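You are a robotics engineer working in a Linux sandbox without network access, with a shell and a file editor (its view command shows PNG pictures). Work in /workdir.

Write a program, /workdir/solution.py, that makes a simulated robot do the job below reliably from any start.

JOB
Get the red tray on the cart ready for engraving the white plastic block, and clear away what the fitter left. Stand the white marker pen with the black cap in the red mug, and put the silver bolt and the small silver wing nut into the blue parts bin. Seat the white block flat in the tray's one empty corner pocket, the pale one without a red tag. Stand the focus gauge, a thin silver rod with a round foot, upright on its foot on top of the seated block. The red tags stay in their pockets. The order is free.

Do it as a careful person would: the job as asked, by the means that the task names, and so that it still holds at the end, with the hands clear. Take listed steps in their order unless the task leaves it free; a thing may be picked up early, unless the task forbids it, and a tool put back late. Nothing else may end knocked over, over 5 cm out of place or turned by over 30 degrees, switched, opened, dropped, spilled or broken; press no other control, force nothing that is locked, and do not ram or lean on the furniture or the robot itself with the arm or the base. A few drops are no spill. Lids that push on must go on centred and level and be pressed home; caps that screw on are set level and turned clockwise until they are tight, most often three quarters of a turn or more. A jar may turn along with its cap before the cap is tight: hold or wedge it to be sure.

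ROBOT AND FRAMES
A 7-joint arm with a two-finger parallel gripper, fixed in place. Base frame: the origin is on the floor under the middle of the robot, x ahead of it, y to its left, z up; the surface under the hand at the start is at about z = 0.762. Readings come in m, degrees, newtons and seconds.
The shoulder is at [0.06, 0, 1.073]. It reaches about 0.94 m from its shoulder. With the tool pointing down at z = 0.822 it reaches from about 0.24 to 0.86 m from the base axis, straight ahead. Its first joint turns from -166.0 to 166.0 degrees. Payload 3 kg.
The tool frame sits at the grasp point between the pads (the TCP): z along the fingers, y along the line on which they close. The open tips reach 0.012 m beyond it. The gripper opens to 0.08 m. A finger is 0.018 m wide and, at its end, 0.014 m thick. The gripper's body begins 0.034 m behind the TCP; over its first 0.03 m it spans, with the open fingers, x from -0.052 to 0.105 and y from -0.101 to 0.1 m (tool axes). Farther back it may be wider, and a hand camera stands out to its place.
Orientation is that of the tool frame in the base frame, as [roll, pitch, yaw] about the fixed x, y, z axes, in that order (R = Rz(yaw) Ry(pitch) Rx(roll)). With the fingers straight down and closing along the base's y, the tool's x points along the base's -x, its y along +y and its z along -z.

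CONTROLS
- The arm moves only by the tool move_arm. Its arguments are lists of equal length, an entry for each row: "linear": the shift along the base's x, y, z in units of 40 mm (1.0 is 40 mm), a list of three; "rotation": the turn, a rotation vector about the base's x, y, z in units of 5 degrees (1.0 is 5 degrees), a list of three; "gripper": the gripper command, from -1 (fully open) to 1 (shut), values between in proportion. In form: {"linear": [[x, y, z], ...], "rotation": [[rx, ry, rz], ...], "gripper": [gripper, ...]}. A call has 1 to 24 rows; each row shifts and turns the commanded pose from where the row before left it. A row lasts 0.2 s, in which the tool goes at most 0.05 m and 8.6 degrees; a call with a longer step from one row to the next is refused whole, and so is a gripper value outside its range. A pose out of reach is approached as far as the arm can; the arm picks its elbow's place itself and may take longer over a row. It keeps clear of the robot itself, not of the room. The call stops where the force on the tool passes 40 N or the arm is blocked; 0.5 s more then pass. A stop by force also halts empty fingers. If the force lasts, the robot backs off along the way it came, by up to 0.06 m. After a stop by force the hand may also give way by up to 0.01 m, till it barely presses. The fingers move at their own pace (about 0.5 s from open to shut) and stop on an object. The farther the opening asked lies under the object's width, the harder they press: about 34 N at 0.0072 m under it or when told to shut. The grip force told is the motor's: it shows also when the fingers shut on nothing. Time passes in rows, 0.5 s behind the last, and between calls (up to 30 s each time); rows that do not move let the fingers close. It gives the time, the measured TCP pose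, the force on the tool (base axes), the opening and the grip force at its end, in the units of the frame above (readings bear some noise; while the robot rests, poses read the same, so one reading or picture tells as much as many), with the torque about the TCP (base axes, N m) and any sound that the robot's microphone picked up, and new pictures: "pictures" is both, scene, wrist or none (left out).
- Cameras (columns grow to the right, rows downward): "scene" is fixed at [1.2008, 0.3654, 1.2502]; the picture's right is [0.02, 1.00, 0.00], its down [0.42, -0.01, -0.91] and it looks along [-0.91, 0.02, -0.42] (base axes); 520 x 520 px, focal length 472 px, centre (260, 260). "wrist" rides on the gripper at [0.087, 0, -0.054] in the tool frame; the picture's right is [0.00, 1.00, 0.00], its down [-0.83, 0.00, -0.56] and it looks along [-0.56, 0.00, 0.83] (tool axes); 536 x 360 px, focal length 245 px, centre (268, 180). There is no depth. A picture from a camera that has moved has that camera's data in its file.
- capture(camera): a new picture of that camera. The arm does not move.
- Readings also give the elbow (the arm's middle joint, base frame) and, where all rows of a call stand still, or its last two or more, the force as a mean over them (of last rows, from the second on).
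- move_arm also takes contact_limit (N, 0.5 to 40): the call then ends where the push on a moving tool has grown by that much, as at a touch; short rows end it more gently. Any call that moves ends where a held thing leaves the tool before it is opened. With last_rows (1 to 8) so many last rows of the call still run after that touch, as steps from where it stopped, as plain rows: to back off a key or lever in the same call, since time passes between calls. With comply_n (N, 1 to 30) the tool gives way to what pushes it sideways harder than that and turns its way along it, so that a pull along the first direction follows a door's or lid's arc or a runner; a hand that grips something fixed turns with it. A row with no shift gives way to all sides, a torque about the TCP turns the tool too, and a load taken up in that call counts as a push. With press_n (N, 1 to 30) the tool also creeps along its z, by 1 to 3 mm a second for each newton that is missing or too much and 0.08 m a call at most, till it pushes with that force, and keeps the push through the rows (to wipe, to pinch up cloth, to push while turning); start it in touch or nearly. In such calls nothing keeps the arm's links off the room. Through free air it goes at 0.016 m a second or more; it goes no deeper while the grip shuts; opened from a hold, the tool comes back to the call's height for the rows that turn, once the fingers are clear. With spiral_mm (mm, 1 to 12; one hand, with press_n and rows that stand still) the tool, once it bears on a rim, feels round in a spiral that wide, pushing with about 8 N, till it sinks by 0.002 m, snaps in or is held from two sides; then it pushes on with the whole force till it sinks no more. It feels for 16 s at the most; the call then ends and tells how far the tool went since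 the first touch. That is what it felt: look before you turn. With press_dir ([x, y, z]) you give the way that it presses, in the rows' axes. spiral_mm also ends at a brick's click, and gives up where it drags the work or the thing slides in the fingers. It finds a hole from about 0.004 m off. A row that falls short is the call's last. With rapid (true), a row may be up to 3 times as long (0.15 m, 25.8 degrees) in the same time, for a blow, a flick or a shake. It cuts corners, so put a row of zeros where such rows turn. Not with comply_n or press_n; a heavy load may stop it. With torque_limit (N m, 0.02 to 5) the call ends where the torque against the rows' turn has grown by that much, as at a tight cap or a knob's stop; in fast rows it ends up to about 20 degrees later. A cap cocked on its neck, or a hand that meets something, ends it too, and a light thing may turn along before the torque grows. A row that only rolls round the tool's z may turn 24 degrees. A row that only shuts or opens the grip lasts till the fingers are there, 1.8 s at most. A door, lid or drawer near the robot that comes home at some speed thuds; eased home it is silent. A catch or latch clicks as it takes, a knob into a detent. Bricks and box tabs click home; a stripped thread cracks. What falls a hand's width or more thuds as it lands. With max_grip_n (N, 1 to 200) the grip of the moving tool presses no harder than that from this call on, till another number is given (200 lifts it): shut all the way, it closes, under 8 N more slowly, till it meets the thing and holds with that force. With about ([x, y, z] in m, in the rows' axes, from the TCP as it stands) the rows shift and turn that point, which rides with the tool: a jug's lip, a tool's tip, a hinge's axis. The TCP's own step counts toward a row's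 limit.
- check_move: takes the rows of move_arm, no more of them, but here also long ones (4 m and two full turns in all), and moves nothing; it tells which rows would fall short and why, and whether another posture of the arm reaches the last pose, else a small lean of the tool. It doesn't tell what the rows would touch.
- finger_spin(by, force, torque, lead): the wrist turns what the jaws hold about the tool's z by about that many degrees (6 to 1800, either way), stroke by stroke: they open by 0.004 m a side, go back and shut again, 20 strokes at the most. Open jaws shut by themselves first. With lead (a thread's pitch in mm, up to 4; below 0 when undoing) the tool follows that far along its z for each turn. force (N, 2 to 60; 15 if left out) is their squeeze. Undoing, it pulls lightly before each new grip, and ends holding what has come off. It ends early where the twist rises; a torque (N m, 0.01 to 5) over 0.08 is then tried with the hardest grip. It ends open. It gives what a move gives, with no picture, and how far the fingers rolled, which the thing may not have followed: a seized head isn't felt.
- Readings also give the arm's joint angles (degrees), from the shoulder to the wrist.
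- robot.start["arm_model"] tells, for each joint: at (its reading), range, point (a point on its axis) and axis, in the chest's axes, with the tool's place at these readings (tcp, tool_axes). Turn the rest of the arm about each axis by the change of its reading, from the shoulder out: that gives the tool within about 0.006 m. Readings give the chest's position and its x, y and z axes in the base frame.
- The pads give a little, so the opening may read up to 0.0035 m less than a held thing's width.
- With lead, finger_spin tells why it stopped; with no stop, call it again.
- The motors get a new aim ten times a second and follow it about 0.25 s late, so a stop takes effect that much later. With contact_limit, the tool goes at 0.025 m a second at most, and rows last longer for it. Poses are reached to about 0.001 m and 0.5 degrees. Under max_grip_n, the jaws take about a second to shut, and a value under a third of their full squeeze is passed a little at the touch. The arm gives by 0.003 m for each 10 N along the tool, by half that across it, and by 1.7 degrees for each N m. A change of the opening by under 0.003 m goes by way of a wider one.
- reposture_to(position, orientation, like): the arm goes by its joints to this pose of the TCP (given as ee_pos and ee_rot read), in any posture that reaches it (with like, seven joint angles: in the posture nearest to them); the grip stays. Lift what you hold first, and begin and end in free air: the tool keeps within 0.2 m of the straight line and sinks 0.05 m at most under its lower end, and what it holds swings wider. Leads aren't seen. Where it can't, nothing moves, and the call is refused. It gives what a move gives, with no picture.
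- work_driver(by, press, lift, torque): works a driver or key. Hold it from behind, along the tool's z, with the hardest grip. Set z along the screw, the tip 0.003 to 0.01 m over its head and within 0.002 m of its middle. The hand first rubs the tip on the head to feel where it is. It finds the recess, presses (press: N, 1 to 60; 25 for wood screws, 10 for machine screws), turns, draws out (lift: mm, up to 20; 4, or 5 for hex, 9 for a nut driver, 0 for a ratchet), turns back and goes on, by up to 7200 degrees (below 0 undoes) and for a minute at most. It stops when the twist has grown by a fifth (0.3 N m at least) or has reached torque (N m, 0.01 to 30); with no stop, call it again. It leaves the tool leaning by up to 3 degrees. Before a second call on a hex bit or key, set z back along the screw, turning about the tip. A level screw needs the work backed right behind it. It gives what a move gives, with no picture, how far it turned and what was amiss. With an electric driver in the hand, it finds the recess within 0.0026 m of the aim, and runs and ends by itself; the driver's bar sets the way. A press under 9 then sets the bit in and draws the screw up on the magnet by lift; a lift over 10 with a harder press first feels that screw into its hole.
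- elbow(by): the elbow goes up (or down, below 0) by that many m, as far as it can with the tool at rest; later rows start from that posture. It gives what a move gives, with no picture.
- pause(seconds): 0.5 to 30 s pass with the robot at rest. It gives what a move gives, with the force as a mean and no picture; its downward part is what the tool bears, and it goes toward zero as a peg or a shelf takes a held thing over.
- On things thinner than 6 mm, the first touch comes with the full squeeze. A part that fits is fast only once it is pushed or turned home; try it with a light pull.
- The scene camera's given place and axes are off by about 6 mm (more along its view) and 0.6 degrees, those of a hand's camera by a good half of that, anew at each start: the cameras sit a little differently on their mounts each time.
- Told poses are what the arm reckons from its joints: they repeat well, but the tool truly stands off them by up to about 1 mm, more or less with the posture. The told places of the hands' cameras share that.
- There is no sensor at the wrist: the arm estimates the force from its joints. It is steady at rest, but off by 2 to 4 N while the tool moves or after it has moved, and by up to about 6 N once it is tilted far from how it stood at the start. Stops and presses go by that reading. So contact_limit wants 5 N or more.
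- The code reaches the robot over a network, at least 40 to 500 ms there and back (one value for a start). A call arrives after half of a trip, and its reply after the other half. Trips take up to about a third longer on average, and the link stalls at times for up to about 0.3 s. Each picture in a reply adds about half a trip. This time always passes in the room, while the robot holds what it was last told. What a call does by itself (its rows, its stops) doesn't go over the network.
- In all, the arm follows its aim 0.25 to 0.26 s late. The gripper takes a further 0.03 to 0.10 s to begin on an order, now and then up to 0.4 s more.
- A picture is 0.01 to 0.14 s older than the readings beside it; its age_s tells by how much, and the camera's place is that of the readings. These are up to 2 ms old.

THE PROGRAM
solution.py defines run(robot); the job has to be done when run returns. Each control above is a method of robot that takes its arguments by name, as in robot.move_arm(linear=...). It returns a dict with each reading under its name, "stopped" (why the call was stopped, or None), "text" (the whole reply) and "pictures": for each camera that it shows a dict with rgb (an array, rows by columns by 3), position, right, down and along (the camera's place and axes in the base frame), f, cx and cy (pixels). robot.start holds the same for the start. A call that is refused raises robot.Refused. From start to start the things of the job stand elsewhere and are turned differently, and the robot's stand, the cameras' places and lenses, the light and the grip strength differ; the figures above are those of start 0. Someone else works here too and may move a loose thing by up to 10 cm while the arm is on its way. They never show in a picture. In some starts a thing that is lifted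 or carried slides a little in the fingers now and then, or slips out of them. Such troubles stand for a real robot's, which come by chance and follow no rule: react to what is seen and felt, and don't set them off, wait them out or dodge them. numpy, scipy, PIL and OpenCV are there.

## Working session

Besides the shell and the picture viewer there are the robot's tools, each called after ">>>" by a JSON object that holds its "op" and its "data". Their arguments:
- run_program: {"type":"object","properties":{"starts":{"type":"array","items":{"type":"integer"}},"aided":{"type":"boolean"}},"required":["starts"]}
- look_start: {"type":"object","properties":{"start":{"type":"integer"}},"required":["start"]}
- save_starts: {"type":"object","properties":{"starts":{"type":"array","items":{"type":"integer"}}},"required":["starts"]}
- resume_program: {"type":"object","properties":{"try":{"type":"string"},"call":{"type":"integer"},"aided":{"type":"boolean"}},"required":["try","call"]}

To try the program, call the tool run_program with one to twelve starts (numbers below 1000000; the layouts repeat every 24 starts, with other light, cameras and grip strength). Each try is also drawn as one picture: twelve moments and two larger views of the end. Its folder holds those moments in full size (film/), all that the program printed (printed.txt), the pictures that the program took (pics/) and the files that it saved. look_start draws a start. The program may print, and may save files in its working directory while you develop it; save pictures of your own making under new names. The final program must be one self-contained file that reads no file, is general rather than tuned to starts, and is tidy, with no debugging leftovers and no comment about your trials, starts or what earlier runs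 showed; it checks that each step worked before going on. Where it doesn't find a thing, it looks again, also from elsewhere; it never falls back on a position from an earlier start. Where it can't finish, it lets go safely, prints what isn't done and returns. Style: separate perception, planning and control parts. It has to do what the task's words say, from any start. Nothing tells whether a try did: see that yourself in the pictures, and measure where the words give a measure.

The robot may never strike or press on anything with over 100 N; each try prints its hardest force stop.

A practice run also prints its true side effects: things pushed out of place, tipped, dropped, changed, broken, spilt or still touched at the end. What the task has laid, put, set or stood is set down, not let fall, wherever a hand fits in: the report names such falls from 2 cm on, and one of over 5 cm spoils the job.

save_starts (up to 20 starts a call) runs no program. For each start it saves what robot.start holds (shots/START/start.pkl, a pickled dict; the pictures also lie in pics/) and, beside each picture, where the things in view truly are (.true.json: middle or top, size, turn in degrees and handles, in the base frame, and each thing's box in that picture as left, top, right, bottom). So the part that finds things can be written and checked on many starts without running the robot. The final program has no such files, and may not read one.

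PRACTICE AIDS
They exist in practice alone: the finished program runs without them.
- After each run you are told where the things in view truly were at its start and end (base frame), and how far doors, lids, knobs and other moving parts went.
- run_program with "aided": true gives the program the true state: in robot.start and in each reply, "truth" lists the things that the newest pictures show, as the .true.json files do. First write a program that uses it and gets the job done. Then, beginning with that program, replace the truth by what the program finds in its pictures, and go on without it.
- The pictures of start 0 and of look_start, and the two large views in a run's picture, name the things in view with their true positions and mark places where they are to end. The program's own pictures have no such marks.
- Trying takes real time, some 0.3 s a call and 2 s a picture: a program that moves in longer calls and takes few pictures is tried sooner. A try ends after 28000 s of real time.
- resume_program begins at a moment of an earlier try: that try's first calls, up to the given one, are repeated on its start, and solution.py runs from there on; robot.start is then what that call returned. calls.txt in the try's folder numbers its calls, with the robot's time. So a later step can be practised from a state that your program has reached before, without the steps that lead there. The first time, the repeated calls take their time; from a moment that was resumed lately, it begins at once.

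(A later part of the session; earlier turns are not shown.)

```bash
cd /workdir/dev && cat src/3_control.py src/4_job.py
```

```text
# ======================================================================================
# Control
# ======================================================================================


class Setback(Trouble):
    """Something went amiss that another attempt may get over."""


class Slipped(Exception):
    """The thing in the hand has slipped out."""


class Arm:
    """Moves the tool and the fingers, and keeps the newest readings."""

    SHIFT_UNIT, TURN_UNIT, MAX_ROWS = 0.04, 5.0, 24
    FAST, CARRY, GENTLE, SLOW, CREEP = 0.04, 0.03, 0.02, 0.01, 0.004
    TURN_STEP = 7.5
    TOUCH, PUSH = 6.0, 15.0
    EMPTY = 0.003

    def __init__(self, robot):
        self.robot = robot
        self.command = -1.0
        self.load = None
        self._read(robot.start)

    def _read(self, reply):
        self.pose = Pose(reply["ee_pos"], Rotation.from_euler("xyz", reply["ee_rot"], degrees=True).as_matrix())
        self.joints = np.array(reply["joint angles"])
        self.opening = reply["opening"]
        if self.load and self.opening < self.EMPTY:
            name, self.load = self.load.name, None
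            raise Slipped(f"the {name} slipped out of the fingers")
        return reply

    def _ask(self, control, **arguments):
        try:
            return getattr(self.robot, control)(**arguments)
        except self.robot.Refused as refusal:
            raise Setback(f"the robot refused {control}: {refusal}") from None

    def _act(self, control, **arguments):
        return self._read(self._ask(control, **arguments))

    def _rows(self, poses):
        steps = list(zip([self.pose] + poses, poses))
        return dict(
            linear=[((b.p - a.p) / self.SHIFT_UNIT).tolist() for a, b in steps],
            rotation=[(Rotation.from_matrix(b.R @ a.R.T).as_rotvec(degrees=True) / self.TURN_UNIT).tolist()
                      for a, b in steps],
            gripper=[self.command] * len(steps))

    def _paced(self, path, step):
        """One pose a row along the path, easing in and out."""
        path = [self.pose] + path
        marks = np.cumsum([0] + [max(a.distance(b) / step, a.angle(b) / self.TURN_STEP, 1e-6)
                                 for a, b in zip(path, path[1:])])
        strides = np.array([0.5] + [1.0] * int(marks[-1]) + [0.5])
        poses = []
        for at in np.interp(np.cumsum(strides) / strides.sum() * marks[-1], marks, range(len(path))):
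            i = min(int(at), len(path) - 2)
            a, b = path[i:i + 2]
            twist = Rotation.from_matrix(b.R @ a.R.T).as_rotvec() * (at - i)
            poses.append(Pose(a.p + (b.p - a.p) * (at - i), Rotation.from_rotvec(twist).as_matrix() @ a.R))
        return poses

    def can_follow(self, path):
        return "would fall short" not in self._ask("check_move", **self._rows(path))

    def follow(self, path, step=FAST, feel=None):
        """Goes along the poses. It stops where it feels a given force, and tells whether it did."""
        poses = self._paced(path, min(step, self.CARRY) if self.load else step)
        limit = dict(contact_limit=feel) if feel else {}
        for first in range(0, len(poses), self.MAX_ROWS):
            part = poses[first:first + self.MAX_ROWS]
            reply = self._act("move_arm", **self._rows(part), **limit)
            if reply["stopped"] and feel:
                return True
            if reply["stopped"] or self.pose.distance(part[-1]) > 0.008 or self.pose.angle(part[-1]) > 4:
                raise Setback(f"the arm did not get there ({reply['stopped'] or 'out of reach'})")
        return False

    def reposture(self, pose, joints):
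        """Goes by the joints, where no straight way leads to the pose."""
        self._act("reposture_to", position=pose.p.tolist(), like=joints.tolist(),
                  orientation=Rotation.from_matrix(pose.R).as_euler("xyz", degrees=True).tolist())

    def raise_elbow(self):
        """The elbow drifts sideways as the arm travels; the plans reckon with it up."""
        if abs(self.joints[2]) > 15:
            self._act("elbow", by=0.2)

    def set_opening(self, opening):
        self.load = None
        self.command = float(np.clip(1 - 2 * opening / MAX_OPENING, -1, 1))
        self._act("move_arm", **self._rows([self.pose]))

    def picture(self, camera):
        """A picture, taken once the arm has come to rest."""
        self._act("pause", seconds=0.5)
        return self._ask("capture", camera=camera)["pictures"][camera]


class Pilot:
    """Takes the tool from pose to pose along planned routes."""

    def __init__(self, arm, planner):
        self.arm, self.planner = arm, planner

    def reaches(self, first, *others):
        """Whether the robot agrees that it can go over to a pose, and on to the others."""
        arm = self.arm
        return arm.can_follow(self.planner.swing(arm.pose, first, arm.joints[6]) + list(others))

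    def reachable(self, option):
        return self.reaches(option.tool.raised(0.14), option.lookout, option.above, option.tool)

    def rise(self, height):
        """Straight up, till the tool is at least so high over the cart."""
        missing = CART_Z + height - self.arm.pose.p[2]
        if missing > 0.005:
            self.arm.follow([self.arm.pose.raised(missing)])

    def travel(self, goal):
        arm = self.arm
        path = self.planner.route(arm.pose, goal, arm.joints[6], arm.opening, arm.load)
        if arm.can_follow(path):
            arm.follow(path)
        else:
            height = max(pose.p[2] for pose in path) + 0.06
            self.rise(height - CART_Z)
            above = goal.raised(height - goal.p[2])
            arm.reposture(above, np.degrees(self.planner.kinematics.solve([above])[0][0]))
            arm.follow([goal])
        arm.raise_elbow()


# ======================================================================================
# The job
# ======================================================================================


@contextmanager
def reporting():
    """Prints what went wrong in a step, and lets the work go on after it."""
    try:
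        yield
    except Trouble as trouble:
        print(trouble)


class Scout:
    """Takes the wrist camera round the cart and keeps the scene up to date."""

    # Heights of the tool over the cart for looking at a thing. All are above the tallest thing.
    HEIGHTS = dict(tray=0.21, plate=0.23, bin=0.30, mug=0.23)
    CLOSE_HEIGHT, SURVEY_HEIGHT, LOAD_HEIGHT = 0.165, 0.33, 0.07
    SEARCH_RADIUS = 0.13

    def __init__(self, pilot):
        self.pilot, self.arm, self.planner = pilot, pilot.arm, pilot.planner
        self.scene, self.kinematics = self.planner.scene, self.planner.kinematics
        self.mount = LEVEL
        self.surveyed = {}

    def view(self, picture, load=None):
        """A picture from the wrist, without what the fingers and a load cover."""
        tool, opening = self.arm.pose, self.arm.opening
        covers = [tool.apply(solid.surface(1)) for solid in finger_solids(opening) + knuckles(opening)]
        if load:
            covers += [(tool @ load.in_tool).apply(solid.surface(0.01)) for solid in SOLIDS[load.name]]
        return View(picture, self.mount, covers)

    def look(self):
        return self.view(self.arm.picture("wrist"), self.arm.load)

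    def views_of(self, name, point, sides=3):
        """Pictures of a place from several sides."""
        height, aside = self.HEIGHTS.get(name, self.CLOSE_HEIGHT), 0.0
        if self.arm.load:
            height, aside = height + self.LOAD_HEIGHT, 0.08
        self.pilot.rise(min(height, self.CLOSE_HEIGHT + self.LOAD_HEIGHT))
        views = []
        for tool in islice(self.planner.viewpoints(name, point, height, aside, self.arm.pose), 4 * sides):
            if len(views) < sides and self.pilot.reaches(tool):
                with reporting():
                    self.pilot.travel(tool)
                    views.append(self.look())
        return views

    def overview(self, azimuth):
        """Pictures from high up, looking down on the cart to either side of an azimuth."""
        side, views = np.sign(self.kinematics.azimuth(self.arm.pose.p) - azimuth) or 1, []
        for towards, radius in zip(azimuth + side * np.linspace(44, -44, 5), cycle((0.52, 0.40))):
            place = self.kinematics.point_at(towards, radius, CART_Z + self.SURVEY_HEIGHT)
            with reporting():
                self.pilot.travel(Pose(place, hand_turn(towards, 25)))
                views.append(self.look())
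        return views

    def measure_tray(self, point, earlier=()):
        """Looks at the tray round a point from all sides, which also calibrates the camera."""
        views = self.views_of("tray", point, 4)
        found = self.scene.sightings("tray", views, point, 0.2)
        if not found or found[0].score < self.scene.SURE["tray"]:
            raise Trouble("the tray was not found")
        self.mount = self.scene.note_tray([*views, *earlier], found[0].pose)
        return views

    def survey(self):
        """Finds the tray, and takes the pictures in which all the other things are first sought."""
        scene, ahead = self.scene, self.kinematics.point_at(0, 0.3, CART_Z)
        guess = scene.sightings("tray", [View(self.arm.picture("scene"))], ahead, 0.9)[0].pose.p
        overviews = self.overview(self.kinematics.azimuth(guess))
        for point in [guess] + [found.pose.p for found in scene.sightings("tray", overviews, ahead, 0.9)[:2]]:
            with reporting():
                tray_views = self.measure_tray(point, overviews)
                break
        tray = scene.pose_of("tray")
        middle = self.kinematics.point_at(self.kinematics.azimuth(tray.p), 0.45, CART_Z)
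        self.surveyed = dict.fromkeys(("bin", "mug", "block", "gauge"), (overviews, middle, 0.5))
        self.surveyed["plate"] = (overviews + tray_views, middle, 0.7)
        self.surveyed.update(dict.fromkeys(("pen", "bolt", "nut"), (tray_views, tray.p, 0.24)))

    def inspect(self, name, point):
        """Seeks a thing round a point in close views. What shows unclearly or off to the side is looked at anew."""
        for least in (0.7, 0.85, 1.0):
            found = self.scene.best_sighting(name, self.views_of(name, point), point, self.SEARCH_RADIUS)
            belief = self.scene.belief(name, found) if found else 0
            if belief < least:
                break
            if belief >= 1 and np.hypot(*(found.pose.p - point)[:2]) < 0.05:
                self.scene.note(name, found.pose)
                return True
            point = found.pose.p
        return False

    def search_cart(self, name, first):
        """Seeks a thing all over the cart, beginning near a point."""
        azimuth = self.kinematics.azimuth(self.scene.pose_of("tray").p)
        places = [self.kinematics.point_at(azimuth + offset, radius, CART_Z)
                  for radius, step in ((0.36, 30), (0.55, 20), (0.74, 15)) for offset in range(-60, 46, step)]
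        if not any(self.inspect(name, point) for point in sorted(places, key=lambda p: np.linalg.norm(p - first))):
            self.scene.things.pop(name, None)

    def update(self, *needed):
        """Looks for the things in doubt, and for needed ones that are missing.

        With a load in the hand, a long search for a thing that is not needed is put off.
        """
        scene = self.scene
        if scene.leads.pop("tray", None):
            self.measure_tray(scene.things["tray"].p)
        for name in scene.SURE:
            if name in self.surveyed:
                found = scene.sightings(name, *self.surveyed.pop(name))
                scene.leads[name] = distinct([one.pose.p for one in found], 0.05)
            if name in scene.leads or (name in needed and name not in scene.things):
                leads = scene.leads.pop(name, [])
                if any(self.inspect(name, point) for point in leads):
                    continue
                if self.arm.load and name not in needed:
                    scene.leads[name] = leads
                else:
                    self.search_cart(name, leads[0] if leads else self.arm.pose.p)

    def confirm(self, view, names):
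        """Checks the known poses of things against a picture. Gives those that are now in doubt."""
        moved = [name for name in names if name in self.scene.things and self.scene.seems_moved(name, view)]
        for name in moved:
            self.scene.doubt(name)
        return moved


class Handler:
    """Picks things up and sets them down, with a look before each approach."""

    TALL_THINGS = ("bin", "mug", "gauge")
    LOW, LIFT = 0.05, 0.05
    PATIENCE = 3

    def __init__(self, scout):
        self.scout, self.pilot, self.arm = scout, scout.pilot, scout.arm
        self.planner, self.scene = scout.planner, scout.scene
        self.unmoved = {}
        self.misses = dict.fromkeys(HOMES, 0)
        self.fallen = set()
        self.bin_pushed = False

    def choose_grasp(self, name):
        """An errand that gets the thing nearer its home, and the grasp for it."""
        for errand in self.planner.errands(name, self.arm.pose):
            for grasp, place in self.planner.carries(errand, self.arm.pose):
                if self.pilot.reachable(grasp) and self.pilot.reachable(place):
                    return errand, grasp
        return None, None

    def choose_place(self, errand):
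        for place in islice(self.planner.ranked(errand.places(self.arm.load, self.scene), self.arm.pose), 8):
            if self.pilot.reachable(place):
                return place
        raise Trouble(f"there is no clear way to set the {errand.name} down")

    def check(self, view, names):
        """Breaks off if a thing seems to have moved, unless a close look has just found it where it was."""
        scene = self.scene
        names = [name for name in names if name in scene.things
                 and not (name in self.unmoved and self.unmoved[name].distance(scene.things[name]) < 0.004)]
        moved = self.scout.confirm(view, names)
        self.unmoved.update({name: scene.things[name] for name in moved})
        if moved:
            raise Setback(f"the {' and the '.join(moved)} may have been moved")

    def pick(self, grasp):
        arm, name = self.arm, grasp.load.name
        arm.set_opening(grasp.opening)
        self.pilot.travel(grasp.lookout)
        self.check(self.scout.look(), {name, *self.TALL_THINGS})
        arm.follow([grasp.tool.raised(self.LOW)])
        self.check(self.scout.look(), [name])
        arm.follow([grasp.tool.raised(0.025)])
        arm.follow([grasp.tool], arm.SLOW, feel=arm.TOUCH)
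        self.unmoved.clear()
        if arm.pose.distance(grasp.tool) < 0.004:
            arm.set_opening(0)
        if abs(arm.opening - grasp.load.width) > 0.0045 or arm.command < 1:
            self.planner.failed.append(grasp.tool)
            self.misses[name] += 1
            self.scene.doubt(name)
            arm.set_opening(grasp.opening)
            raise Setback(f"the fingers missed the {name}")
        arm.load = Load(name, arm.pose.inverse() @ grasp.tool @ grasp.load.in_tool, arm.opening)
        del self.scene.things[name]
        self.misses[name] = 0
        self.fallen.discard(name)
        arm.follow([arm.pose.raised(self.LIFT)], arm.GENTLE)

    def approach(self, errand, place):
        """Brings the load over its place, and checks there both the place and how the load sits in the hand."""
        arm, load = self.arm, self.arm.load
        self.pilot.travel(place.lookout)
        picture = arm.picture("wrist")
        if errand.target != "bin":
            load.in_tool = find_in_hand(load.name, self.scout.view(picture), arm.pose, load.in_tool)
        self.check(self.scout.view(picture, load), {errand.target, *self.TALL_THINGS})
        place = self.choose_place(errand)
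        if arm.pose.angle(place.tool) > 10:
            self.pilot.travel(place.above)
        arm.follow([place.above], arm.GENTLE)
        return place

    def release(self, opening):
        """Lets go, and expects the thing where it was held."""
        arm, load = self.arm, self.arm.load
        self.scene.things[load.name] = arm.pose @ load.in_tool
        self.scene.doubt(load.name)
        self.unmoved.clear()
        arm.set_opening(opening)
        arm.follow([arm.pose.raised(0.04)], arm.GENTLE)

    def put(self, errand):
        """Sets the load down: onto a floor that it feels, or low over the bin's."""
        arm = self.arm
        for _ in range(4):
            place = self.choose_place(errand)
            try:
                place = self.approach(errand, place)
                if not arm.follow([place.tool.raised(0.015)], arm.SLOW, feel=arm.TOUCH):
                    arm.follow([place.tool.raised(0 if errand.target == "bin" else -0.008)], arm.CREEP, feel=arm.TOUCH)
                if arm.pose.p[2] - place.tool.p[2] < 0.01:
                    return self.release(place.opening)
                self.scene.doubt(errand.target)
                print(f"the {errand.name} met something on its way down")
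            except Setback as setback:
                print(setback)
            self.planner.failed.append(place.tool)
            self.scout.update(errand.target)
        raise Setback(f"the {errand.name} could not be set down")

    def put_back(self, grasp):
        """Frees the hand safely: the load goes back to where it was taken, or else straight down."""
        arm = self.arm
        self.planner.failed.append(grasp.tool)
        with reporting():
            self.pilot.travel(grasp.tool.raised(self.LIFT))
        with reporting():
            arm.follow([arm.pose.raised(grasp.tool.p[2] - 0.005 - arm.pose.p[2])], arm.SLOW, feel=arm.TOUCH)
        self.release(grasp.opening)

    def make_room(self, name):
        """Frees a thing beside which the hand does not fit, and tells whether there was a way to try.

        It sweeps the thing off the plate's side, or pushes the bin a little away from it, but that only once.
        """
        arm, planner = self.arm, self.planner
        options = chain(planner.sweeps(name, arm.pose), () if self.bin_pushed else planner.bin_pushes(name, arm.pose))
        for option in islice(options, 12):
            end = Pose(option.push) @ option.tool
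            if self.pilot.reaches(option.above, option.tool, end):
                break
        else:
            return False
        arm.set_opening(option.opening)
        self.pilot.travel(option.above)
        self.scene.doubt(option.load.name)
        self.scene.doubt(name)
        planner.failed.append(option.tool)
        if not arm.follow([option.tool], arm.SLOW, feel=arm.TOUCH):
            self.bin_pushed |= option.load.name == "bin"
            arm.set_opening(0)
            with reporting():
                arm.follow([end], arm.SLOW, feel=arm.PUSH)
            arm.set_opening(option.opening)
        arm.follow([arm.pose.raised(option.hover)], arm.GENTLE)
        return True

    def carry_home(self, name):
        """One attempt. It ends with an empty hand, and with a lead to the thing wherever it is."""
        errand, grasp = self.choose_grasp(name)
        if (grasp is None or self.misses[name] >= self.PATIENCE) and self.make_room(name):
            self.misses[name] = 0
            return
        if grasp is None:
            raise Trouble(f"there is no clear way to take the {name} where it is")
        try:
            try:
                self.pick(grasp)
                self.put(errand)
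            finally:
                if self.arm.load:
                    self.put_back(grasp)
        except Slipped as slip:
            self.fallen.add(name)
            self.arm.set_opening(MAX_OPENING / 2)
            way_back = (grasp.tool.p - self.arm.pose.p) * (1, 1, 0)
            below = np.append(self.arm.pose.p[:2], CART_Z)
            backs = np.minimum((0.07, 0.2), np.linalg.norm(way_back))
            self.scene.leads[name] = [below + back * unit(way_back) for back in backs]
            self.scene.doubt("gauge")
            raise Setback(slip) from None


class Job:
    """Brings each thing home in turn. What is in the way of one may be gone in the next round."""

    ROUNDS, ATTEMPTS = 3, 8
    STEPS = dict(bolt="the bolt in the bin", nut="the wing nut in the bin", pen="the pen in the mug",
                 block="the block in the pocket", gauge="the gauge on the block")

    def __init__(self, robot):
        self.scene = Scene()
        self.pilot = Pilot(Arm(robot), Planner(Kinematics(robot.start), self.scene))
        self.scout = Scout(self.pilot)
        self.handler = Handler(self.scout)

    def bring_home(self, name):
        """Tries till the thing has been seen at its home."""
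        scene = self.scene
        for attempt in count():
            try:
                self.scout.update(name, HOMES[name])
                if scene.is_home(name) or attempt >= self.ATTEMPTS or (name == "gauge" and not scene.is_home("block")):
                    return
                self.handler.carry_home(name)
                if scene.is_home("gauge"):
                    scene.doubt("gauge")
            except Setback as setback:
                print(setback)
                if attempt >= self.ATTEMPTS:
                    return

    def run(self):
        with reporting():
            self.scout.survey()
            for _, name in product(range(self.ROUNDS), self.STEPS):
                with reporting():
                    self.bring_home(name)
            self.pilot.rise(Scout.CLOSE_HEIGHT)
        left = [step for name, step in self.STEPS.items() if not self.scene.is_home(name)]
        left += [f"setting down the {name}, which fell into its place"
                 for name in self.handler.fallen if self.scene.is_home(name)]
        print("Not done: " + "; ".join(left) if left else "All done.")


def run(robot):
    Job(robot).run()
```

```bash
cd /workdir/dev && cat src/2_plan.py
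```

```text
# ======================================================================================
# Planning
# ======================================================================================


class Kinematics:
    """The arm's joints, from the model that the robot tells at the start."""

    STRETCHED_ELBOW = 28.0
    ROOM_WEIGHTS = (1, 1, 1, 2.5, 1, 1, 0.8)

    def __init__(self, start):
        model = start["arm_model"]
        chest = Pose(start["chest position"], np.transpose(start["chest axes"]))
        self.at = np.radians(model["at"])
        self.limits = np.radians(model["range"])
        self.limits[3, 0] = np.radians(self.STRETCHED_ELBOW)
        self.points = chest.apply(model["point"])
        self.axes = unit(np.array(model["axis"]) @ chest.R.T)
        self.tool = chest @ Pose(model["tcp"], np.transpose(model["tool_axes"]))
        self.shoulder = self.points[1]

    def azimuth(self, point):
        return heading(point - self.shoulder)

    def radius(self, point):
        return float(np.hypot(*(point - self.shoulder)[:2]))

    def point_at(self, azimuth, radius, z):
        return np.append(self.shoulder[:2] + radius * turn(Z, azimuth)[:2, 0], z)

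    def forward(self, q):
        """For rows of joint angles (radians): tool places and turns, joint points and axes."""
        R, p = np.tile(np.eye(3), (len(q), 1, 1)), np.zeros((len(q), 3))
        points, axes = [], []
        for point, axis, angle in zip(self.points, self.axes, (q - self.at).T):
            points.append(R @ point + p)
            axes.append(R @ axis)
            R = R @ turn(axis, np.degrees(angle))
            p = points[-1] - R @ point
        return R @ self.tool.p + p, R @ self.tool.R, np.stack(points, 1), np.stack(axes, 1)

    def solve(self, poses):
        """Elbow-up joint angles for tool poses, and the degrees left to the nearest joint limit.

        The slack is negative where the pose is out of reach.
        """
        goal_p, goal_R = np.array([pose.p for pose in poses]), np.array([pose.R for pose in poses])
        azimuths = np.array([self.azimuth(pose.p) for pose in poses])
        twists = np.array([split_turn(pose.R)[1] for pose in poses])
        q = np.radians(np.tile([0.0, 25.0, 0.0, 105.0, 0.0, 50.0, 0.0], (len(poses), 1)))
        q[:, 0] = np.radians(azimuths)
        q[:, 6] = np.radians(wrap(azimuths - twists + 45) - 45)
        for _ in range(40):
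            p, R, points, axes = self.forward(q)
            twist = Rotation.from_matrix(goal_R @ R.transpose(0, 2, 1)).as_rotvec()
            error = np.hstack([goal_p - p, 0.3 * twist])
            J = np.concatenate([np.cross(axes, p[:, None] - points), 0.3 * axes], 2).transpose(0, 2, 1)
            drift = -0.3 * q * [0, 0, 1, 0, 0.2, 0, 0]
            wanted = error[..., None] - J @ drift[..., None]
            damped = J @ J.transpose(0, 2, 1) + 2e-5 * np.eye(6)
            step = drift + (J.transpose(0, 2, 1) @ np.linalg.solve(damped, wanted))[..., 0]
            step /= np.maximum(np.abs(step).max(1, keepdims=True) / 0.3, 1)
            q = np.clip(q + step, *self.limits.T)
        room = np.degrees(np.minimum(q - self.limits[:, 0], self.limits[:, 1] - q))
        slack = (room * self.ROOM_WEIGHTS).min(1)
        return q, np.where(np.linalg.norm(error, axis=1) < 0.002, slack, -1.0)

    def wrist_balls(self, q):
        """Centres and radii of balls that cover the wrist and the forearm."""
        _, _, points, axes = (part[0] for part in self.forward(q[None]))
        wrist, across, back = points[5], axes[5], -axes[4]
        places = [(0, 0, 0.052), (0.04, 0, 0.052), (0.08, 0, 0.050), (0.075, 0.06, 0.045),
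                  (0.06, 0.12, 0.050), (0.02, 0.19, 0.060), (0, 0.26, 0.060)]
        return np.array([wrist + a * across + b * back for a, b, _ in places]), np.array(places)[:, 2]


def split_turn(R):
    """A tool's turn as a tilt away from straight down (rotation vector) and a heading."""
    axis = np.cross(-Z, R[:, 2])
    tilt = unit(axis) * np.arctan2(np.linalg.norm(axis), -R[2, 2])
    return tilt, heading(-Rotation.from_rotvec(-tilt).apply(R[:, 0]))


TIP_CLEARANCE = 0.0015


@dataclass
class Load:
    """The thing in the hand, its pose in the tool frame, and the opening that holds it."""
    name: str
    in_tool: Pose
    width: float


@dataclass
class Option:
    """A tool pose to choose from, the fingers' opening there, how unwelcome it is, and the load it has.

    The tool comes straight down from a hover, after a look from there or from a little farther back.
    With a push, it goes on by that shift.
    """
    tool: Pose
    opening: float
    cost: float
    load: Load
    hover: float
    back: float = 0.0
    push: np.ndarray = None

    @property
    def above(self):
        return self.tool.raised(self.hover)

    @property
    def lookout(self):
        return Pose(self.above.p - self.back * unit(self.tool.R[:, 2] * (1, 1, 0)), self.tool.R)


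@dataclass
class Hold:
    """In a thing's frame: where the pads take it, what they close along, and what is to point up."""
    point: np.ndarray
    axis: np.ndarray
    width: float
    cost: float = 0.0
    up: np.ndarray = None
    tip_clearance: float = TIP_CLEARANCE


PEN_LEAN = 18.0
HOLDS = {
    "block": [Hold(shift * X, Y, BLOCK_SIZE[1], 60 * abs(shift), Z, 0.0055) for shift in (0, 0.012, -0.012)] + [
        Hold(NONE, X, BLOCK_SIZE[0], 3.0, Z, 0.0055)],
    "gauge": [Hold(TAB.p, Y, TAB_SIZE[1], 0.0, Z), Hold(TAB.p, TAB.R[:, 0], 0.011, 1.0, Z)] + [
        Hold(TAB.p, turn(Z, across) @ Y, 0.011, 1.2, Z) for across in (30, -30, 60, -60)],
    "pen": [Hold(end * along * X, Y, 2 * PEN_RADIUS, cost, turn(Y, -end * PEN_LEAN) @ (end * X))
            for end in (1, -1) for along, cost in ((0.047, 0.0), (0.054, 0.5))],
    "bolt": [Hold(along * X, axis, 0.009, cost) for axis in (Y, Z)
             for along, cost in ((-0.008, 0.0), (0.004, 0.7), (0.016, 1.5))] + [Hold(NONE, X, 0.057, 2.0)],
    "nut": [Hold(0.016 * Z, X, 0.037), Hold(0.005 * Z, Y, 0.013, 2.0), Hold(0.009 * Z, Z, 0.012, 3.0)] + [
        Hold(0.005 * Z, turn(Z, across) @ Y, 0.016, 2.5) for across in (40, -40)],
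}
PITCHES = (0, 10, -10, 18, -18, 25, -25, 33, -33, 40, 47)
MAX_TILT = 62.0

# How the open fingers fit round a thing: their play, their shift along the pads, and the cost of that.
FITS = ((0.022, 0.0, 0.0), (0.010, 0.0, 1.0), (0.010, 0.006, 2.0), (0.010, -0.006, 2.0))


def finger_fits(name, scene, hold, R, width):
    """Yields places, openings and costs for fingers that are turned by R and have to span a width at a hold.

    Their tips should reach well past the hold. Beside a step they may open less, hold off their middle, or end short.
    """
    point, base = scene.things[name].apply(hold.point), scene.body(name)[:, 2].min()
    for play, aside, cost in FITS:
        opening, place = min(width + play, MAX_OPENING), point + aside * np.cross(Z, R[:, 1])
        fingers = closing_fingers(opening, hold.width) @ R.T
        floors = np.maximum(scene.floor(place + fingers, name, 0.002) + TIP_CLEARANCE, base + hold.tip_clearance)
        place[2] = max(place[2], (floors - fingers[:, 2]).max())
        depth = point[2] - place[2] - fingers[:, 2].min()
        if depth > -0.0035 and opening > width + 0.0075:
            yield place, opening, cost + max(0.005 - depth, 0) / 0.0012
        if floors.max() < base + hold.tip_clearance + 0.002:
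            return


def grasp_options(name, scene, homeward):
    """Ways to take a thing as it rests; if homeward, only such as let it be turned for its home.

    The pads turn the thing into line as they close, so the fingers may come askew.
    """
    thing, base, options = scene.pose_of(name), scene.body(name)[:, 2].min(), []
    for hold, side, pitch in product(HOLDS[name], (90, -90), PITCHES):
        point, axis = thing.apply(hold.point), thing.R @ hold.axis
        square = hand_turn(heading(axis) + side, pitch)
        later = angle_between(square[:, 2], -thing.R @ hold.up) if homeward and hold.up is not None else 0
        if abs(axis[2]) > 0.45 or later > MAX_TILT:
            continue
        levelled = Rotation.align_vectors([axis * (1, 1, 0)], [axis])[0].as_matrix() @ thing.R
        thin, flat = hold.width < 0.02, point[2] - base < 0.005
        for skew in (0, 15, -15, 30, -30, 45, -45) if thin else (0, 10, -10):
            R, held = turn(Z, skew) @ square, Pose(point, turn(Z, skew) @ levelled) @ Pose(-hold.point)
            cost = hold.cost + (pitch / (20 if flat else 35)) ** 2 + (later / 35) ** 2 + abs(skew) / (15 if thin else 6)
            width = hold.width + FINGER_WIDTH * np.tan(np.radians(abs(skew)))
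            for place, opening, fit_cost in finger_fits(name, scene, hold, R, width):
                tool = Pose(place, R)
                load = Load(name, tool.inverse() @ held, hold.width)
                options.append(Option(tool, opening, cost + fit_cost, load, hover=0.14))
    return options


def bin_options(load, bin_pose):
    """Low releases over the bin's front half, the bolt ahead of the nut.

    The bin is narrower than the hand with its camera. So the hand is pitched until a side wall
    passes under the camera's stalk, and rolled until the palm clears the low front wall.
    """
    wanted = -0.048 if load.name == "bolt" else -0.028
    opening = min(load.width + 0.012, MAX_OPENING)
    return [Option(bin_pose @ Pose((-side * 0.037, along, height), hand_turn(90 - side * 90, pitch, -side * 8)),
                   opening, 250 * (height - 0.039) + 30 * abs(along - wanted) + abs(pitch - 20) / 20, load, hover=0.17)
            for side, pitch, along, height in product(
                (1, -1), (20, 10), (-0.048, -0.038, -0.028), (0.039, 0.042, 0.046, 0.051, 0.056))]


def wall_options(bin_pose, push):
    """Grips on the top of the bin's side walls, to push it along. On the trailing wall it cannot tip."""
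    return [Option(bin_pose @ Pose((side * 0.0725, along, BIN_SIZE[2] - 0.012), hand_turn(yaw, pitch)), 0.03,
                   20 * abs(along) + abs(pitch) / 20 + 2 * side * unit(push) @ bin_pose.R[:, 0],
                   Load("bin", LEVEL, 0.005), hover=0.05, push=push)
            for side, along, yaw, pitch in product((1, -1), (0, 0.05, -0.05), (90, -90), (0, 18, -18))]


def sweep_options(name, scene):
    """Pushes with the shut fingers that take a thing along the plate's side, best out past a corner."""
    plate, half, options = scene.things.get("plate"), PLATE_SIZE[0] / 2, []
    for side in range(0, 360, 90) if plate else ():
        edge = plate @ Pose(NONE, turn(Z, side)) @ Pose(half * X)
        out, along, _ = edge.local(scene.body(name)).T
        if not -0.01 < out.min() < 0.025 or abs(along).min() > half:
            continue
        for way, yaw, lean, sway in product((1, -1), range(0, 360, 90), (0, 20, -20, 35, -35), (0, 15, -15)):
            R = turn(X, lean) @ turn(Y, sway) @ hand_turn(yaw)
            fingers = closing_fingers(0.0, 0.0) @ R.T
            height = 0.002 - fingers[:, 2].min()
            low = fingers[height + fingers[:, 2] < PLATE_SIZE[2] + 0.004]
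            start = (way * along).min() - 0.006
            tool = edge @ Pose((0.003 - low[:, 0].min(), way * (start - (way * low[:, 1]).max()), height), R)
            for length, cost in ((half - start, 10 * (half - start)), (0.04, 4)):
                options.append(Option(tool, 0.0, cost + abs(lean) / 25 + abs(sway) / 10, Load(name, LEVEL, 0.0),
                                      hover=0.06, push=way * length * edge.R[:, 1]))
    return options


def mug_options(load, mug):
    """The pen's long end down on the mug's floor, its top leaning away from the hand."""
    grip = load.in_tool.inverse()
    end = -np.sign(grip.p[0])
    tip = Pose(end * PEN_LENGTH / 2 * X, turn(Z, 90 - end * 90))
    options = []
    for lean, azimuth in product((PEN_LEAN, PEN_LEAN / 2), range(0, 360, 15)):
        offset = (MUG_HEIGHT - MUG_FLOOR) / 2 * np.tan(np.radians(lean))
        place = Pose(mug.p, turn(Z, azimuth)) @ Pose(
            (offset, 0, MUG_FLOOR + PEN_RADIUS * np.sin(np.radians(lean))), turn(Y, 90 - lean))
        options.append(Option(place @ tip.inverse() @ grip, load.width + 0.016, 2 - 2 * lean / PEN_LEAN, load,
                              hover=0.125, back=0.06))
    return options


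def resting_options(load, poses):
    """The held thing at any of the poses."""
    opening = min(load.width + (0.024 if load.name == "gauge" else 0.012), MAX_OPENING)
    return [Option(pose @ load.in_tool.inverse(), opening, 0.0, load, hover=0.035) for pose in poses]


@dataclass
class Errand:
    """A thing to be carried to its home, or else to a spot on the tray where it is easier to take."""
    name: str
    spot: Pose = None

    @property
    def target(self):
        return "tray" if self.spot else HOMES[self.name]

    def places(self, load, scene):
        """Ways to set the held thing down."""
        target, up = scene.pose_of(self.target), BLOCK_SIZE[2] / 2 * Z
        if self.spot:
            return resting_options(load, [self.spot])
        if self.name == "block":
            return resting_options(load, [scene.pocket @ Pose(up, turn(Z, yaw)) for yaw in (0, 180)])
        if self.name == "gauge":
            yaws = range(0, 360, 15) if scene.is_home("block") else ()
            return resting_options(load, [Pose(target.p + up, turn(Z, yaw)) for yaw in yaws])
        return mug_options(load, target) if self.name == "pen" else bin_options(load, target)


class Planner:
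    """Chooses tool poses and routes that are in reach and clear of the things on the cart."""

    MIN_CLEARANCE, GOOD_CLEARANCE, ROUTE_CLEARANCE = 0.004, 0.020, 0.025
    MIN_SLACK, GOOD_SLACK = 4.0, 20.0
    BIN_PUSH = 0.038

    def __init__(self, kinematics, scene):
        self.kinematics, self.scene = kinematics, scene
        self.hand_points = surface(HAND_SOLIDS, 0.007)
        self.failed = []

    def supposing(self, name, pose):
        """A planner for the time when a thing is at another pose, or with None in the hand."""
        planner = copy(self)
        planner.scene = scene = copy(self.scene)
        scene.things = {other: place for other, place in {**scene.things, name: pose}.items() if place}
        return planner

    def clearance(self, option, q):
        """The least gap of hand, wrist and load on the straight way down to an option."""
        scene, name = self.scene, option.load.name
        under = ("block",) if scene.over("block", BLOCK_SIZE, option.tool.p) else ()
        hand = option.tool.apply(self.hand_points)
        touching = [option.tool.apply(surface(finger_solids(option.opening), 0.007))]
        if name not in scene.things:
            touching.append((option.tool @ option.load.in_tool).apply(BODIES[name]))
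        balls, radii = self.kinematics.wrist_balls(q)
        gaps = [hand[:, 2] - scene.floor(hand, name), balls[:, 2] - radii - CART_Z]
        for height in (0.0, 0.015, 0.035, 0.06, 0.09, 0.12):
            gaps += [scene.gaps(hand + height * Z), scene.gaps(balls + height * Z) - radii,
                     scene.gaps(np.vstack(touching) + height * Z, (name, *under))]
            least = min(map(np.min, gaps))
            if least < self.MIN_CLEARANCE:
                break
        return least

    def slack_costs(self, poses):
        """Joint angles for tool poses, and a cost that rises near the joints' limits."""
        q, slack = self.kinematics.solve(poses)
        return q, np.where(slack < self.MIN_SLACK, np.inf, 2 * np.maximum(1 - slack / self.GOOD_SLACK, 0))

    def failures(self, tool):
        """How often a pose much like this one has been tried in vain."""
        return sum(tool.distance(other) < 0.03 and tool.angle(other) < 25 for other in self.failed)

    def ranked(self, options, now):
        """Yields the options that are in reach and clear, with their full costs, the best first."""
        if not options:
            return
        q, tight = self.slack_costs([option.tool for option in options] + [option.lookout for option in options])
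        costs = tight.reshape(2, -1).max(0) + [
            option.cost + now.angle(option.tool) / 200 + now.distance(option.tool) / 0.15
            + 2 * self.failures(option.tool) for option in options]
        checked = []
        for i in np.argsort(costs)[:np.isfinite(costs).sum()]:
            while checked and checked[0].cost <= costs[i]:
                yield checked.pop(0)
            clearance = self.clearance(options[i], q[i])
            if clearance >= self.MIN_CLEARANCE:
                checked.append(replace(options[i], cost=costs[i] + 2 * max(0, 1 - clearance / self.GOOD_CLEARANCE)))
                checked.sort(key=lambda option: option.cost)
        yield from checked

    def carries(self, errand, now):
        """A few grasps for an errand, each with the way to set the thing down, the best pair first."""
        options = grasp_options(errand.name, self.scene, homeward=not errand.spot)
        carrying, pairs = self.supposing(errand.name, None), []
        for grasp in islice(self.ranked(options, now), 30):
            place = next(carrying.ranked(errand.places(grasp.load, self.scene), grasp.tool), None)
            pairs += [(grasp, place)] if place else []
            if len(pairs) == 6:
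                break
        return sorted(pairs, key=lambda pair: pair[0].cost + pair[1].cost)

    def errands(self, name, now):
        """Yields the errand straight home, and then detours by spots from which a way leads home."""
        yield Errand(name)
        thing, tray, detours = self.scene.pose_of(name), self.scene.pose_of("tray"), []
        height = TRAY_SIZE[2] + thing.p[2] - self.scene.body(name)[:, 2].min()
        for x, yaw in product((0.0, -0.6), range(0, 360, 30)):
            spot = Pose(tray.apply((*np.multiply((x, 0.6), self.scene.corner), height)), turn(Z, yaw) @ thing.R)
            pairs = self.supposing(name, spot).carries(Errand(name), now)
            if pairs and spot.distance(thing) > 0.03:
                detours.append((pairs[0][0].cost + pairs[0][1].cost, Errand(name, spot)))
        yield from (errand for _, errand in sorted(detours, key=lambda detour: detour[0])[:8])

    def sweeps(self, name, now):
        """Yields pushes that free a thing from the plate's side, with room for hand and thing all the way."""
        for option in self.ranked(sweep_options(name, self.scene), now):
            shifts = [Pose(share * option.push) for share in (0.25, 0.5, 0.75, 1.0)]
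            way = [replace(option, tool=shift @ option.tool) for shift in shifts]
            body = np.vstack([shift.apply(self.scene.body(name)) for shift in shifts])
            if len(list(self.ranked(way, now))) == len(way) and self.scene.gaps(body, (name,)).min() > 0:
                yield option

    def bin_pushes(self, name, now):
        """Yields small pushes of the bin away from a thing that lies beside it, if there is room for them."""
        scene = self.scene
        bin_pose, half = scene.pose_of("bin"), np.divide(BIN_SIZE, 2)
        beside = bin_pose.local(scene.pose_of(name).p) * (1, 1, 0)
        away = bin_pose.R @ (np.clip(beside, -half, half) - beside)
        inside = [other for other, pose in scene.things.items() if scene.over("bin", BIN_SIZE, pose.p)]
        for askew in (0, 30, -30) if name not in inside and np.linalg.norm(away) < 0.09 else ():
            push = turn(Z, askew) @ unit(away) * self.BIN_PUSH
            walls = bin_pose.apply(WALLS["bin"]) + push
            if (scene.gaps(walls, (name, *inside)).min() > self.MIN_CLEARANCE
                    and not scene.over("plate", PLATE_SIZE, walls).any()):
                yield from self.ranked(wall_options(bin_pose, push), now)

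    def viewpoints(self, name, target, height, aside, now):
        """Yields tool poses at a height over the cart whose camera sees a thing's place from ever other sides.

        The camera aims so far aside of the place, to see past a load.
        """
        inward = unit((self.kinematics.shoulder - target) * (1, 1, 0))
        tools, sights, costs = [], [], []
        for yaw, pitch, short in product(range(0, 360, 30), (-4, 8, 20, 32), (0, 0.05, 0.1, 0.17)):
            camera = Pose((CART_Z + height) * Z, hand_turn(yaw, pitch)) @ CAMERA_IN_TOOL
            aim = camera.p + camera.R[:, 2] * (target[2] - camera.p[2]) / camera.R[2, 2]
            camera.p += target + short * inward + aside * camera.R[:, 0] - aim
            tools.append(camera @ CAMERA_IN_TOOL.inverse())
            sights.append(unit(camera.p - target))
            costs.append(abs(pitch - 8) / 30 + 10 * short)
        sights = np.array(sights)
        costs += self.slack_costs(tools)[1] + 6 * self.scene.hidden(target, sights, name)
        while np.isfinite(costs).any():
            best = np.argmin(costs + [now.angle(tool) / 150 for tool in tools])
            now = tools[best]
            costs += 4 * np.maximum(1 - np.linalg.norm(sights - sights[best], axis=1) / 0.6, 0)
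            costs[best] = np.inf
            yield now

    def swing(self, start, goal, last_joint, steps=16):
        """Poses on an arc round the shoulder, turning the way that the last joint allows."""
        kin = self.kinematics
        goal_joint = np.degrees(kin.solve([goal])[0][0, 6])
        ends = []
        for pose, joint in ((start, last_joint), (goal, goal_joint)):
            azimuth = kin.azimuth(pose.p)
            tilt, twist = split_turn(turn(Z, -azimuth) @ pose.R)
            ends.append([azimuth, kin.radius(pose.p), pose.p[2], wrap(twist + joint) - joint, *tilt])
        return [Pose(kin.point_at(azimuth, radius, z),
                     turn(Z, azimuth) @ Rotation.from_rotvec(tilt).as_matrix() @ hand_turn(twist))
                for azimuth, radius, z, twist, *tilt in np.linspace(*ends, steps + 1)]

    def route(self, start, goal, last_joint, opening, load=None):
        """Up, across and down, no higher than it takes to pass over all things."""
        points = [self.hand_points[::3], surface(finger_solids(opening), 0.01)]
        if load:
            points.append(load.in_tool.apply(BODIES[load.name]))
        points = np.vstack(points)
        arc = self.swing(start, goal, last_joint)
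        floor = CART_Z + TRAY_SIZE[2]
        for height in np.arange(min(start.p[2], goal.p[2]), 1.3, 0.015):
            across = [Pose((*pose.p[:2], max(pose.p[2], height)), pose.R) for pose in arc]
            swept = (pose.apply(points) for pose in across)
            gaps = (min(self.scene.gaps(part).min(), part[:, 2].min() - floor) for part in swept)
            if all(gap >= self.ROUTE_CLEARANCE for gap in gaps):
                return across + [goal]
        raise Trouble("no clear route")
```

```bash
cd /workdir/dev && export OMP_NUM_THREADS=1 OPENBLAS_NUM_THREADS=1 && cat drop_test.py | head -60; cat bench.py | head -60; ls ../ ; ls ../runs | tail -20
```

```text
from plan_test import *
rng=np.random.default_rng(1)
for n,ri in eval(sys.argv[1]):
    res=[]; t0=time.time()
    for s in list(range(24))*2:
        d,S,P=layout(s); now=Pose(d['ee_pos'],hand_turn(0))
        for m in HOMES:
            if m==n: break
            if m=='block': S.things[m]=S.pocket.raised(.0075)
            else: del S.things[m]
        a=S.things.pop(n).p; b=S.pocket.p if n in('block','gauge') else S.things[HOMES[n]].p
        while 1:
            p=a+(b-a)*rng.random()+rng.normal(0,.02,3); p[2]=S.floor(p[None],n)[0]
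            pose=Pose(p,turn(Z,rng.random()*360))@RESTS[n][ri]
            if S.gaps(pose.apply(surface(SOLIDS[n],.005))).min()>0.001 and not S.over('bin',BIN_SIZE,p) and not S.over('block',BLOCK_SIZE,p) and np.hypot(*(p-S.things['mug'].p)[:2])>.04: break
        S.things[n]=pose
        g,pl,k=plan(P,n,now)
        near=min((S.gaps(pose.p[None],[o for o in S.things if o!=m])[0],m) for m in S.things if m!=n)
        res.append(g is not None)
        if not g: print('  ',n,s,'k',k,near[1],round(near[0],3),'r',round(P.kinematics.radius(p),2))
        elif n=='gauge': print(f'[{k} {tl(g):.0f}>{tl(pl):.0f}]',end='')
    print(n,ri,np.mean(res).round(2),round((time.time()-t0)/len(res),1),flush=True)
# true and false scores of the small things on logged close views. usage: bench.py TAG names [code]
from ev import *
import h
from multiprocessing import Pool
for a in sys.argv[3:]: exec(a,vars(h))
NS=sys.argv[2].split(',')
def job(r):
    L=Log(r); out=[]; falses=0; seen={}
    for i,e in enumerate(L.events):
        if e['kind']!='inspect' or not e['idx'] or L.pics[e['idx'][0]]['load']: continue
        V=None
        for n in NS:
            if n not in e['truth']: continue
            c=np.array(e['truth'][n]['centre']); d=np.hypot(*(c-e['centre'])[:2]); S=L.scene(e); id=f'{L.name[1:3]}s{L.name.split("start")[1]}:{i}'
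            where=lambda P:'bin' if S.over('bin',BIN_SIZE,P.p) else 'home' if S.is_home(n,P) else 'tray' if S.over('tray',TRAY_SIZE,P.p) else 'cart'
            if e['name']==n and d<.07:
                key=(n,*np.round(c,2)); seen[key]=seen.get(key,0)+1
                if seen[key]>6: continue
                V=V or L.views(e); F=S.sightings(n,V,c,.012,True); F=S.settled(n,V,F)
                f=max([f for f in F if terr(n,f.pose,e)<8],key=lambda f:f.score,default=None)
                out.append((n,True,where(Pose(c)),id,f.score if f else 0,f and (f.pose.p,f.pose.R),r,i))
            elif 'nofalse' not in sys.argv[1] and 'bin' in S.things and e['name'] in HOMES and i%3==0 and falses<6*len(NS):
                falses+=1; V=V or L.views(e); F=[f for f in S.sightings(n,V,e['centre'],.09,True) if terr(n,f.pose,e)>35]; F=S.settled(n,V,F)
                f=max(F,key=lambda f:f.score,default=None)
                if f: out.append((n,False,where(f.pose),id,f.score,(f.pose.p,f.pose.R),r,i))
    return out
if __name__=='__main__':
    t0=time.time()
    with Pool(2) as p: R=sum(p.map(job,sorted(logs(),key=lambda r:-os.path.getsize(r+'/log.pkl')),1),[])
    pickle.dump(R,open(f'/tmp/bench_{sys.argv[1]}.pkl','wb'))
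    for n in NS:
        for t in(True,False):
            for w in('tray','cart','bin','home'):
                Q=sorted([x for x in R if x[:3]==(n,t,w)],key=lambda x:x[4]*(1 if t else -1))
                if Q: print(n,'TRUE ' if t else 'false',w,len(Q),f'med {np.median([x[4] for x in Q]):.2f} |',' '.join(f'{x[4]:.2f}@{x[3]}' for x in Q[:7]))
    print(f'{time.time()-t0:.0f}s')
__pycache__
dev
pics
runs
shots
solution.py
start0
023_start22
023_start23
023_start3
023_start9
024_start140
025_start140
026_start3
027_start140
028_start144
028_start145
028_start146
028_start147
028_start148
028_start149
028_start150
028_start151
028_start152
028_start153
028_start154
028_start155
```

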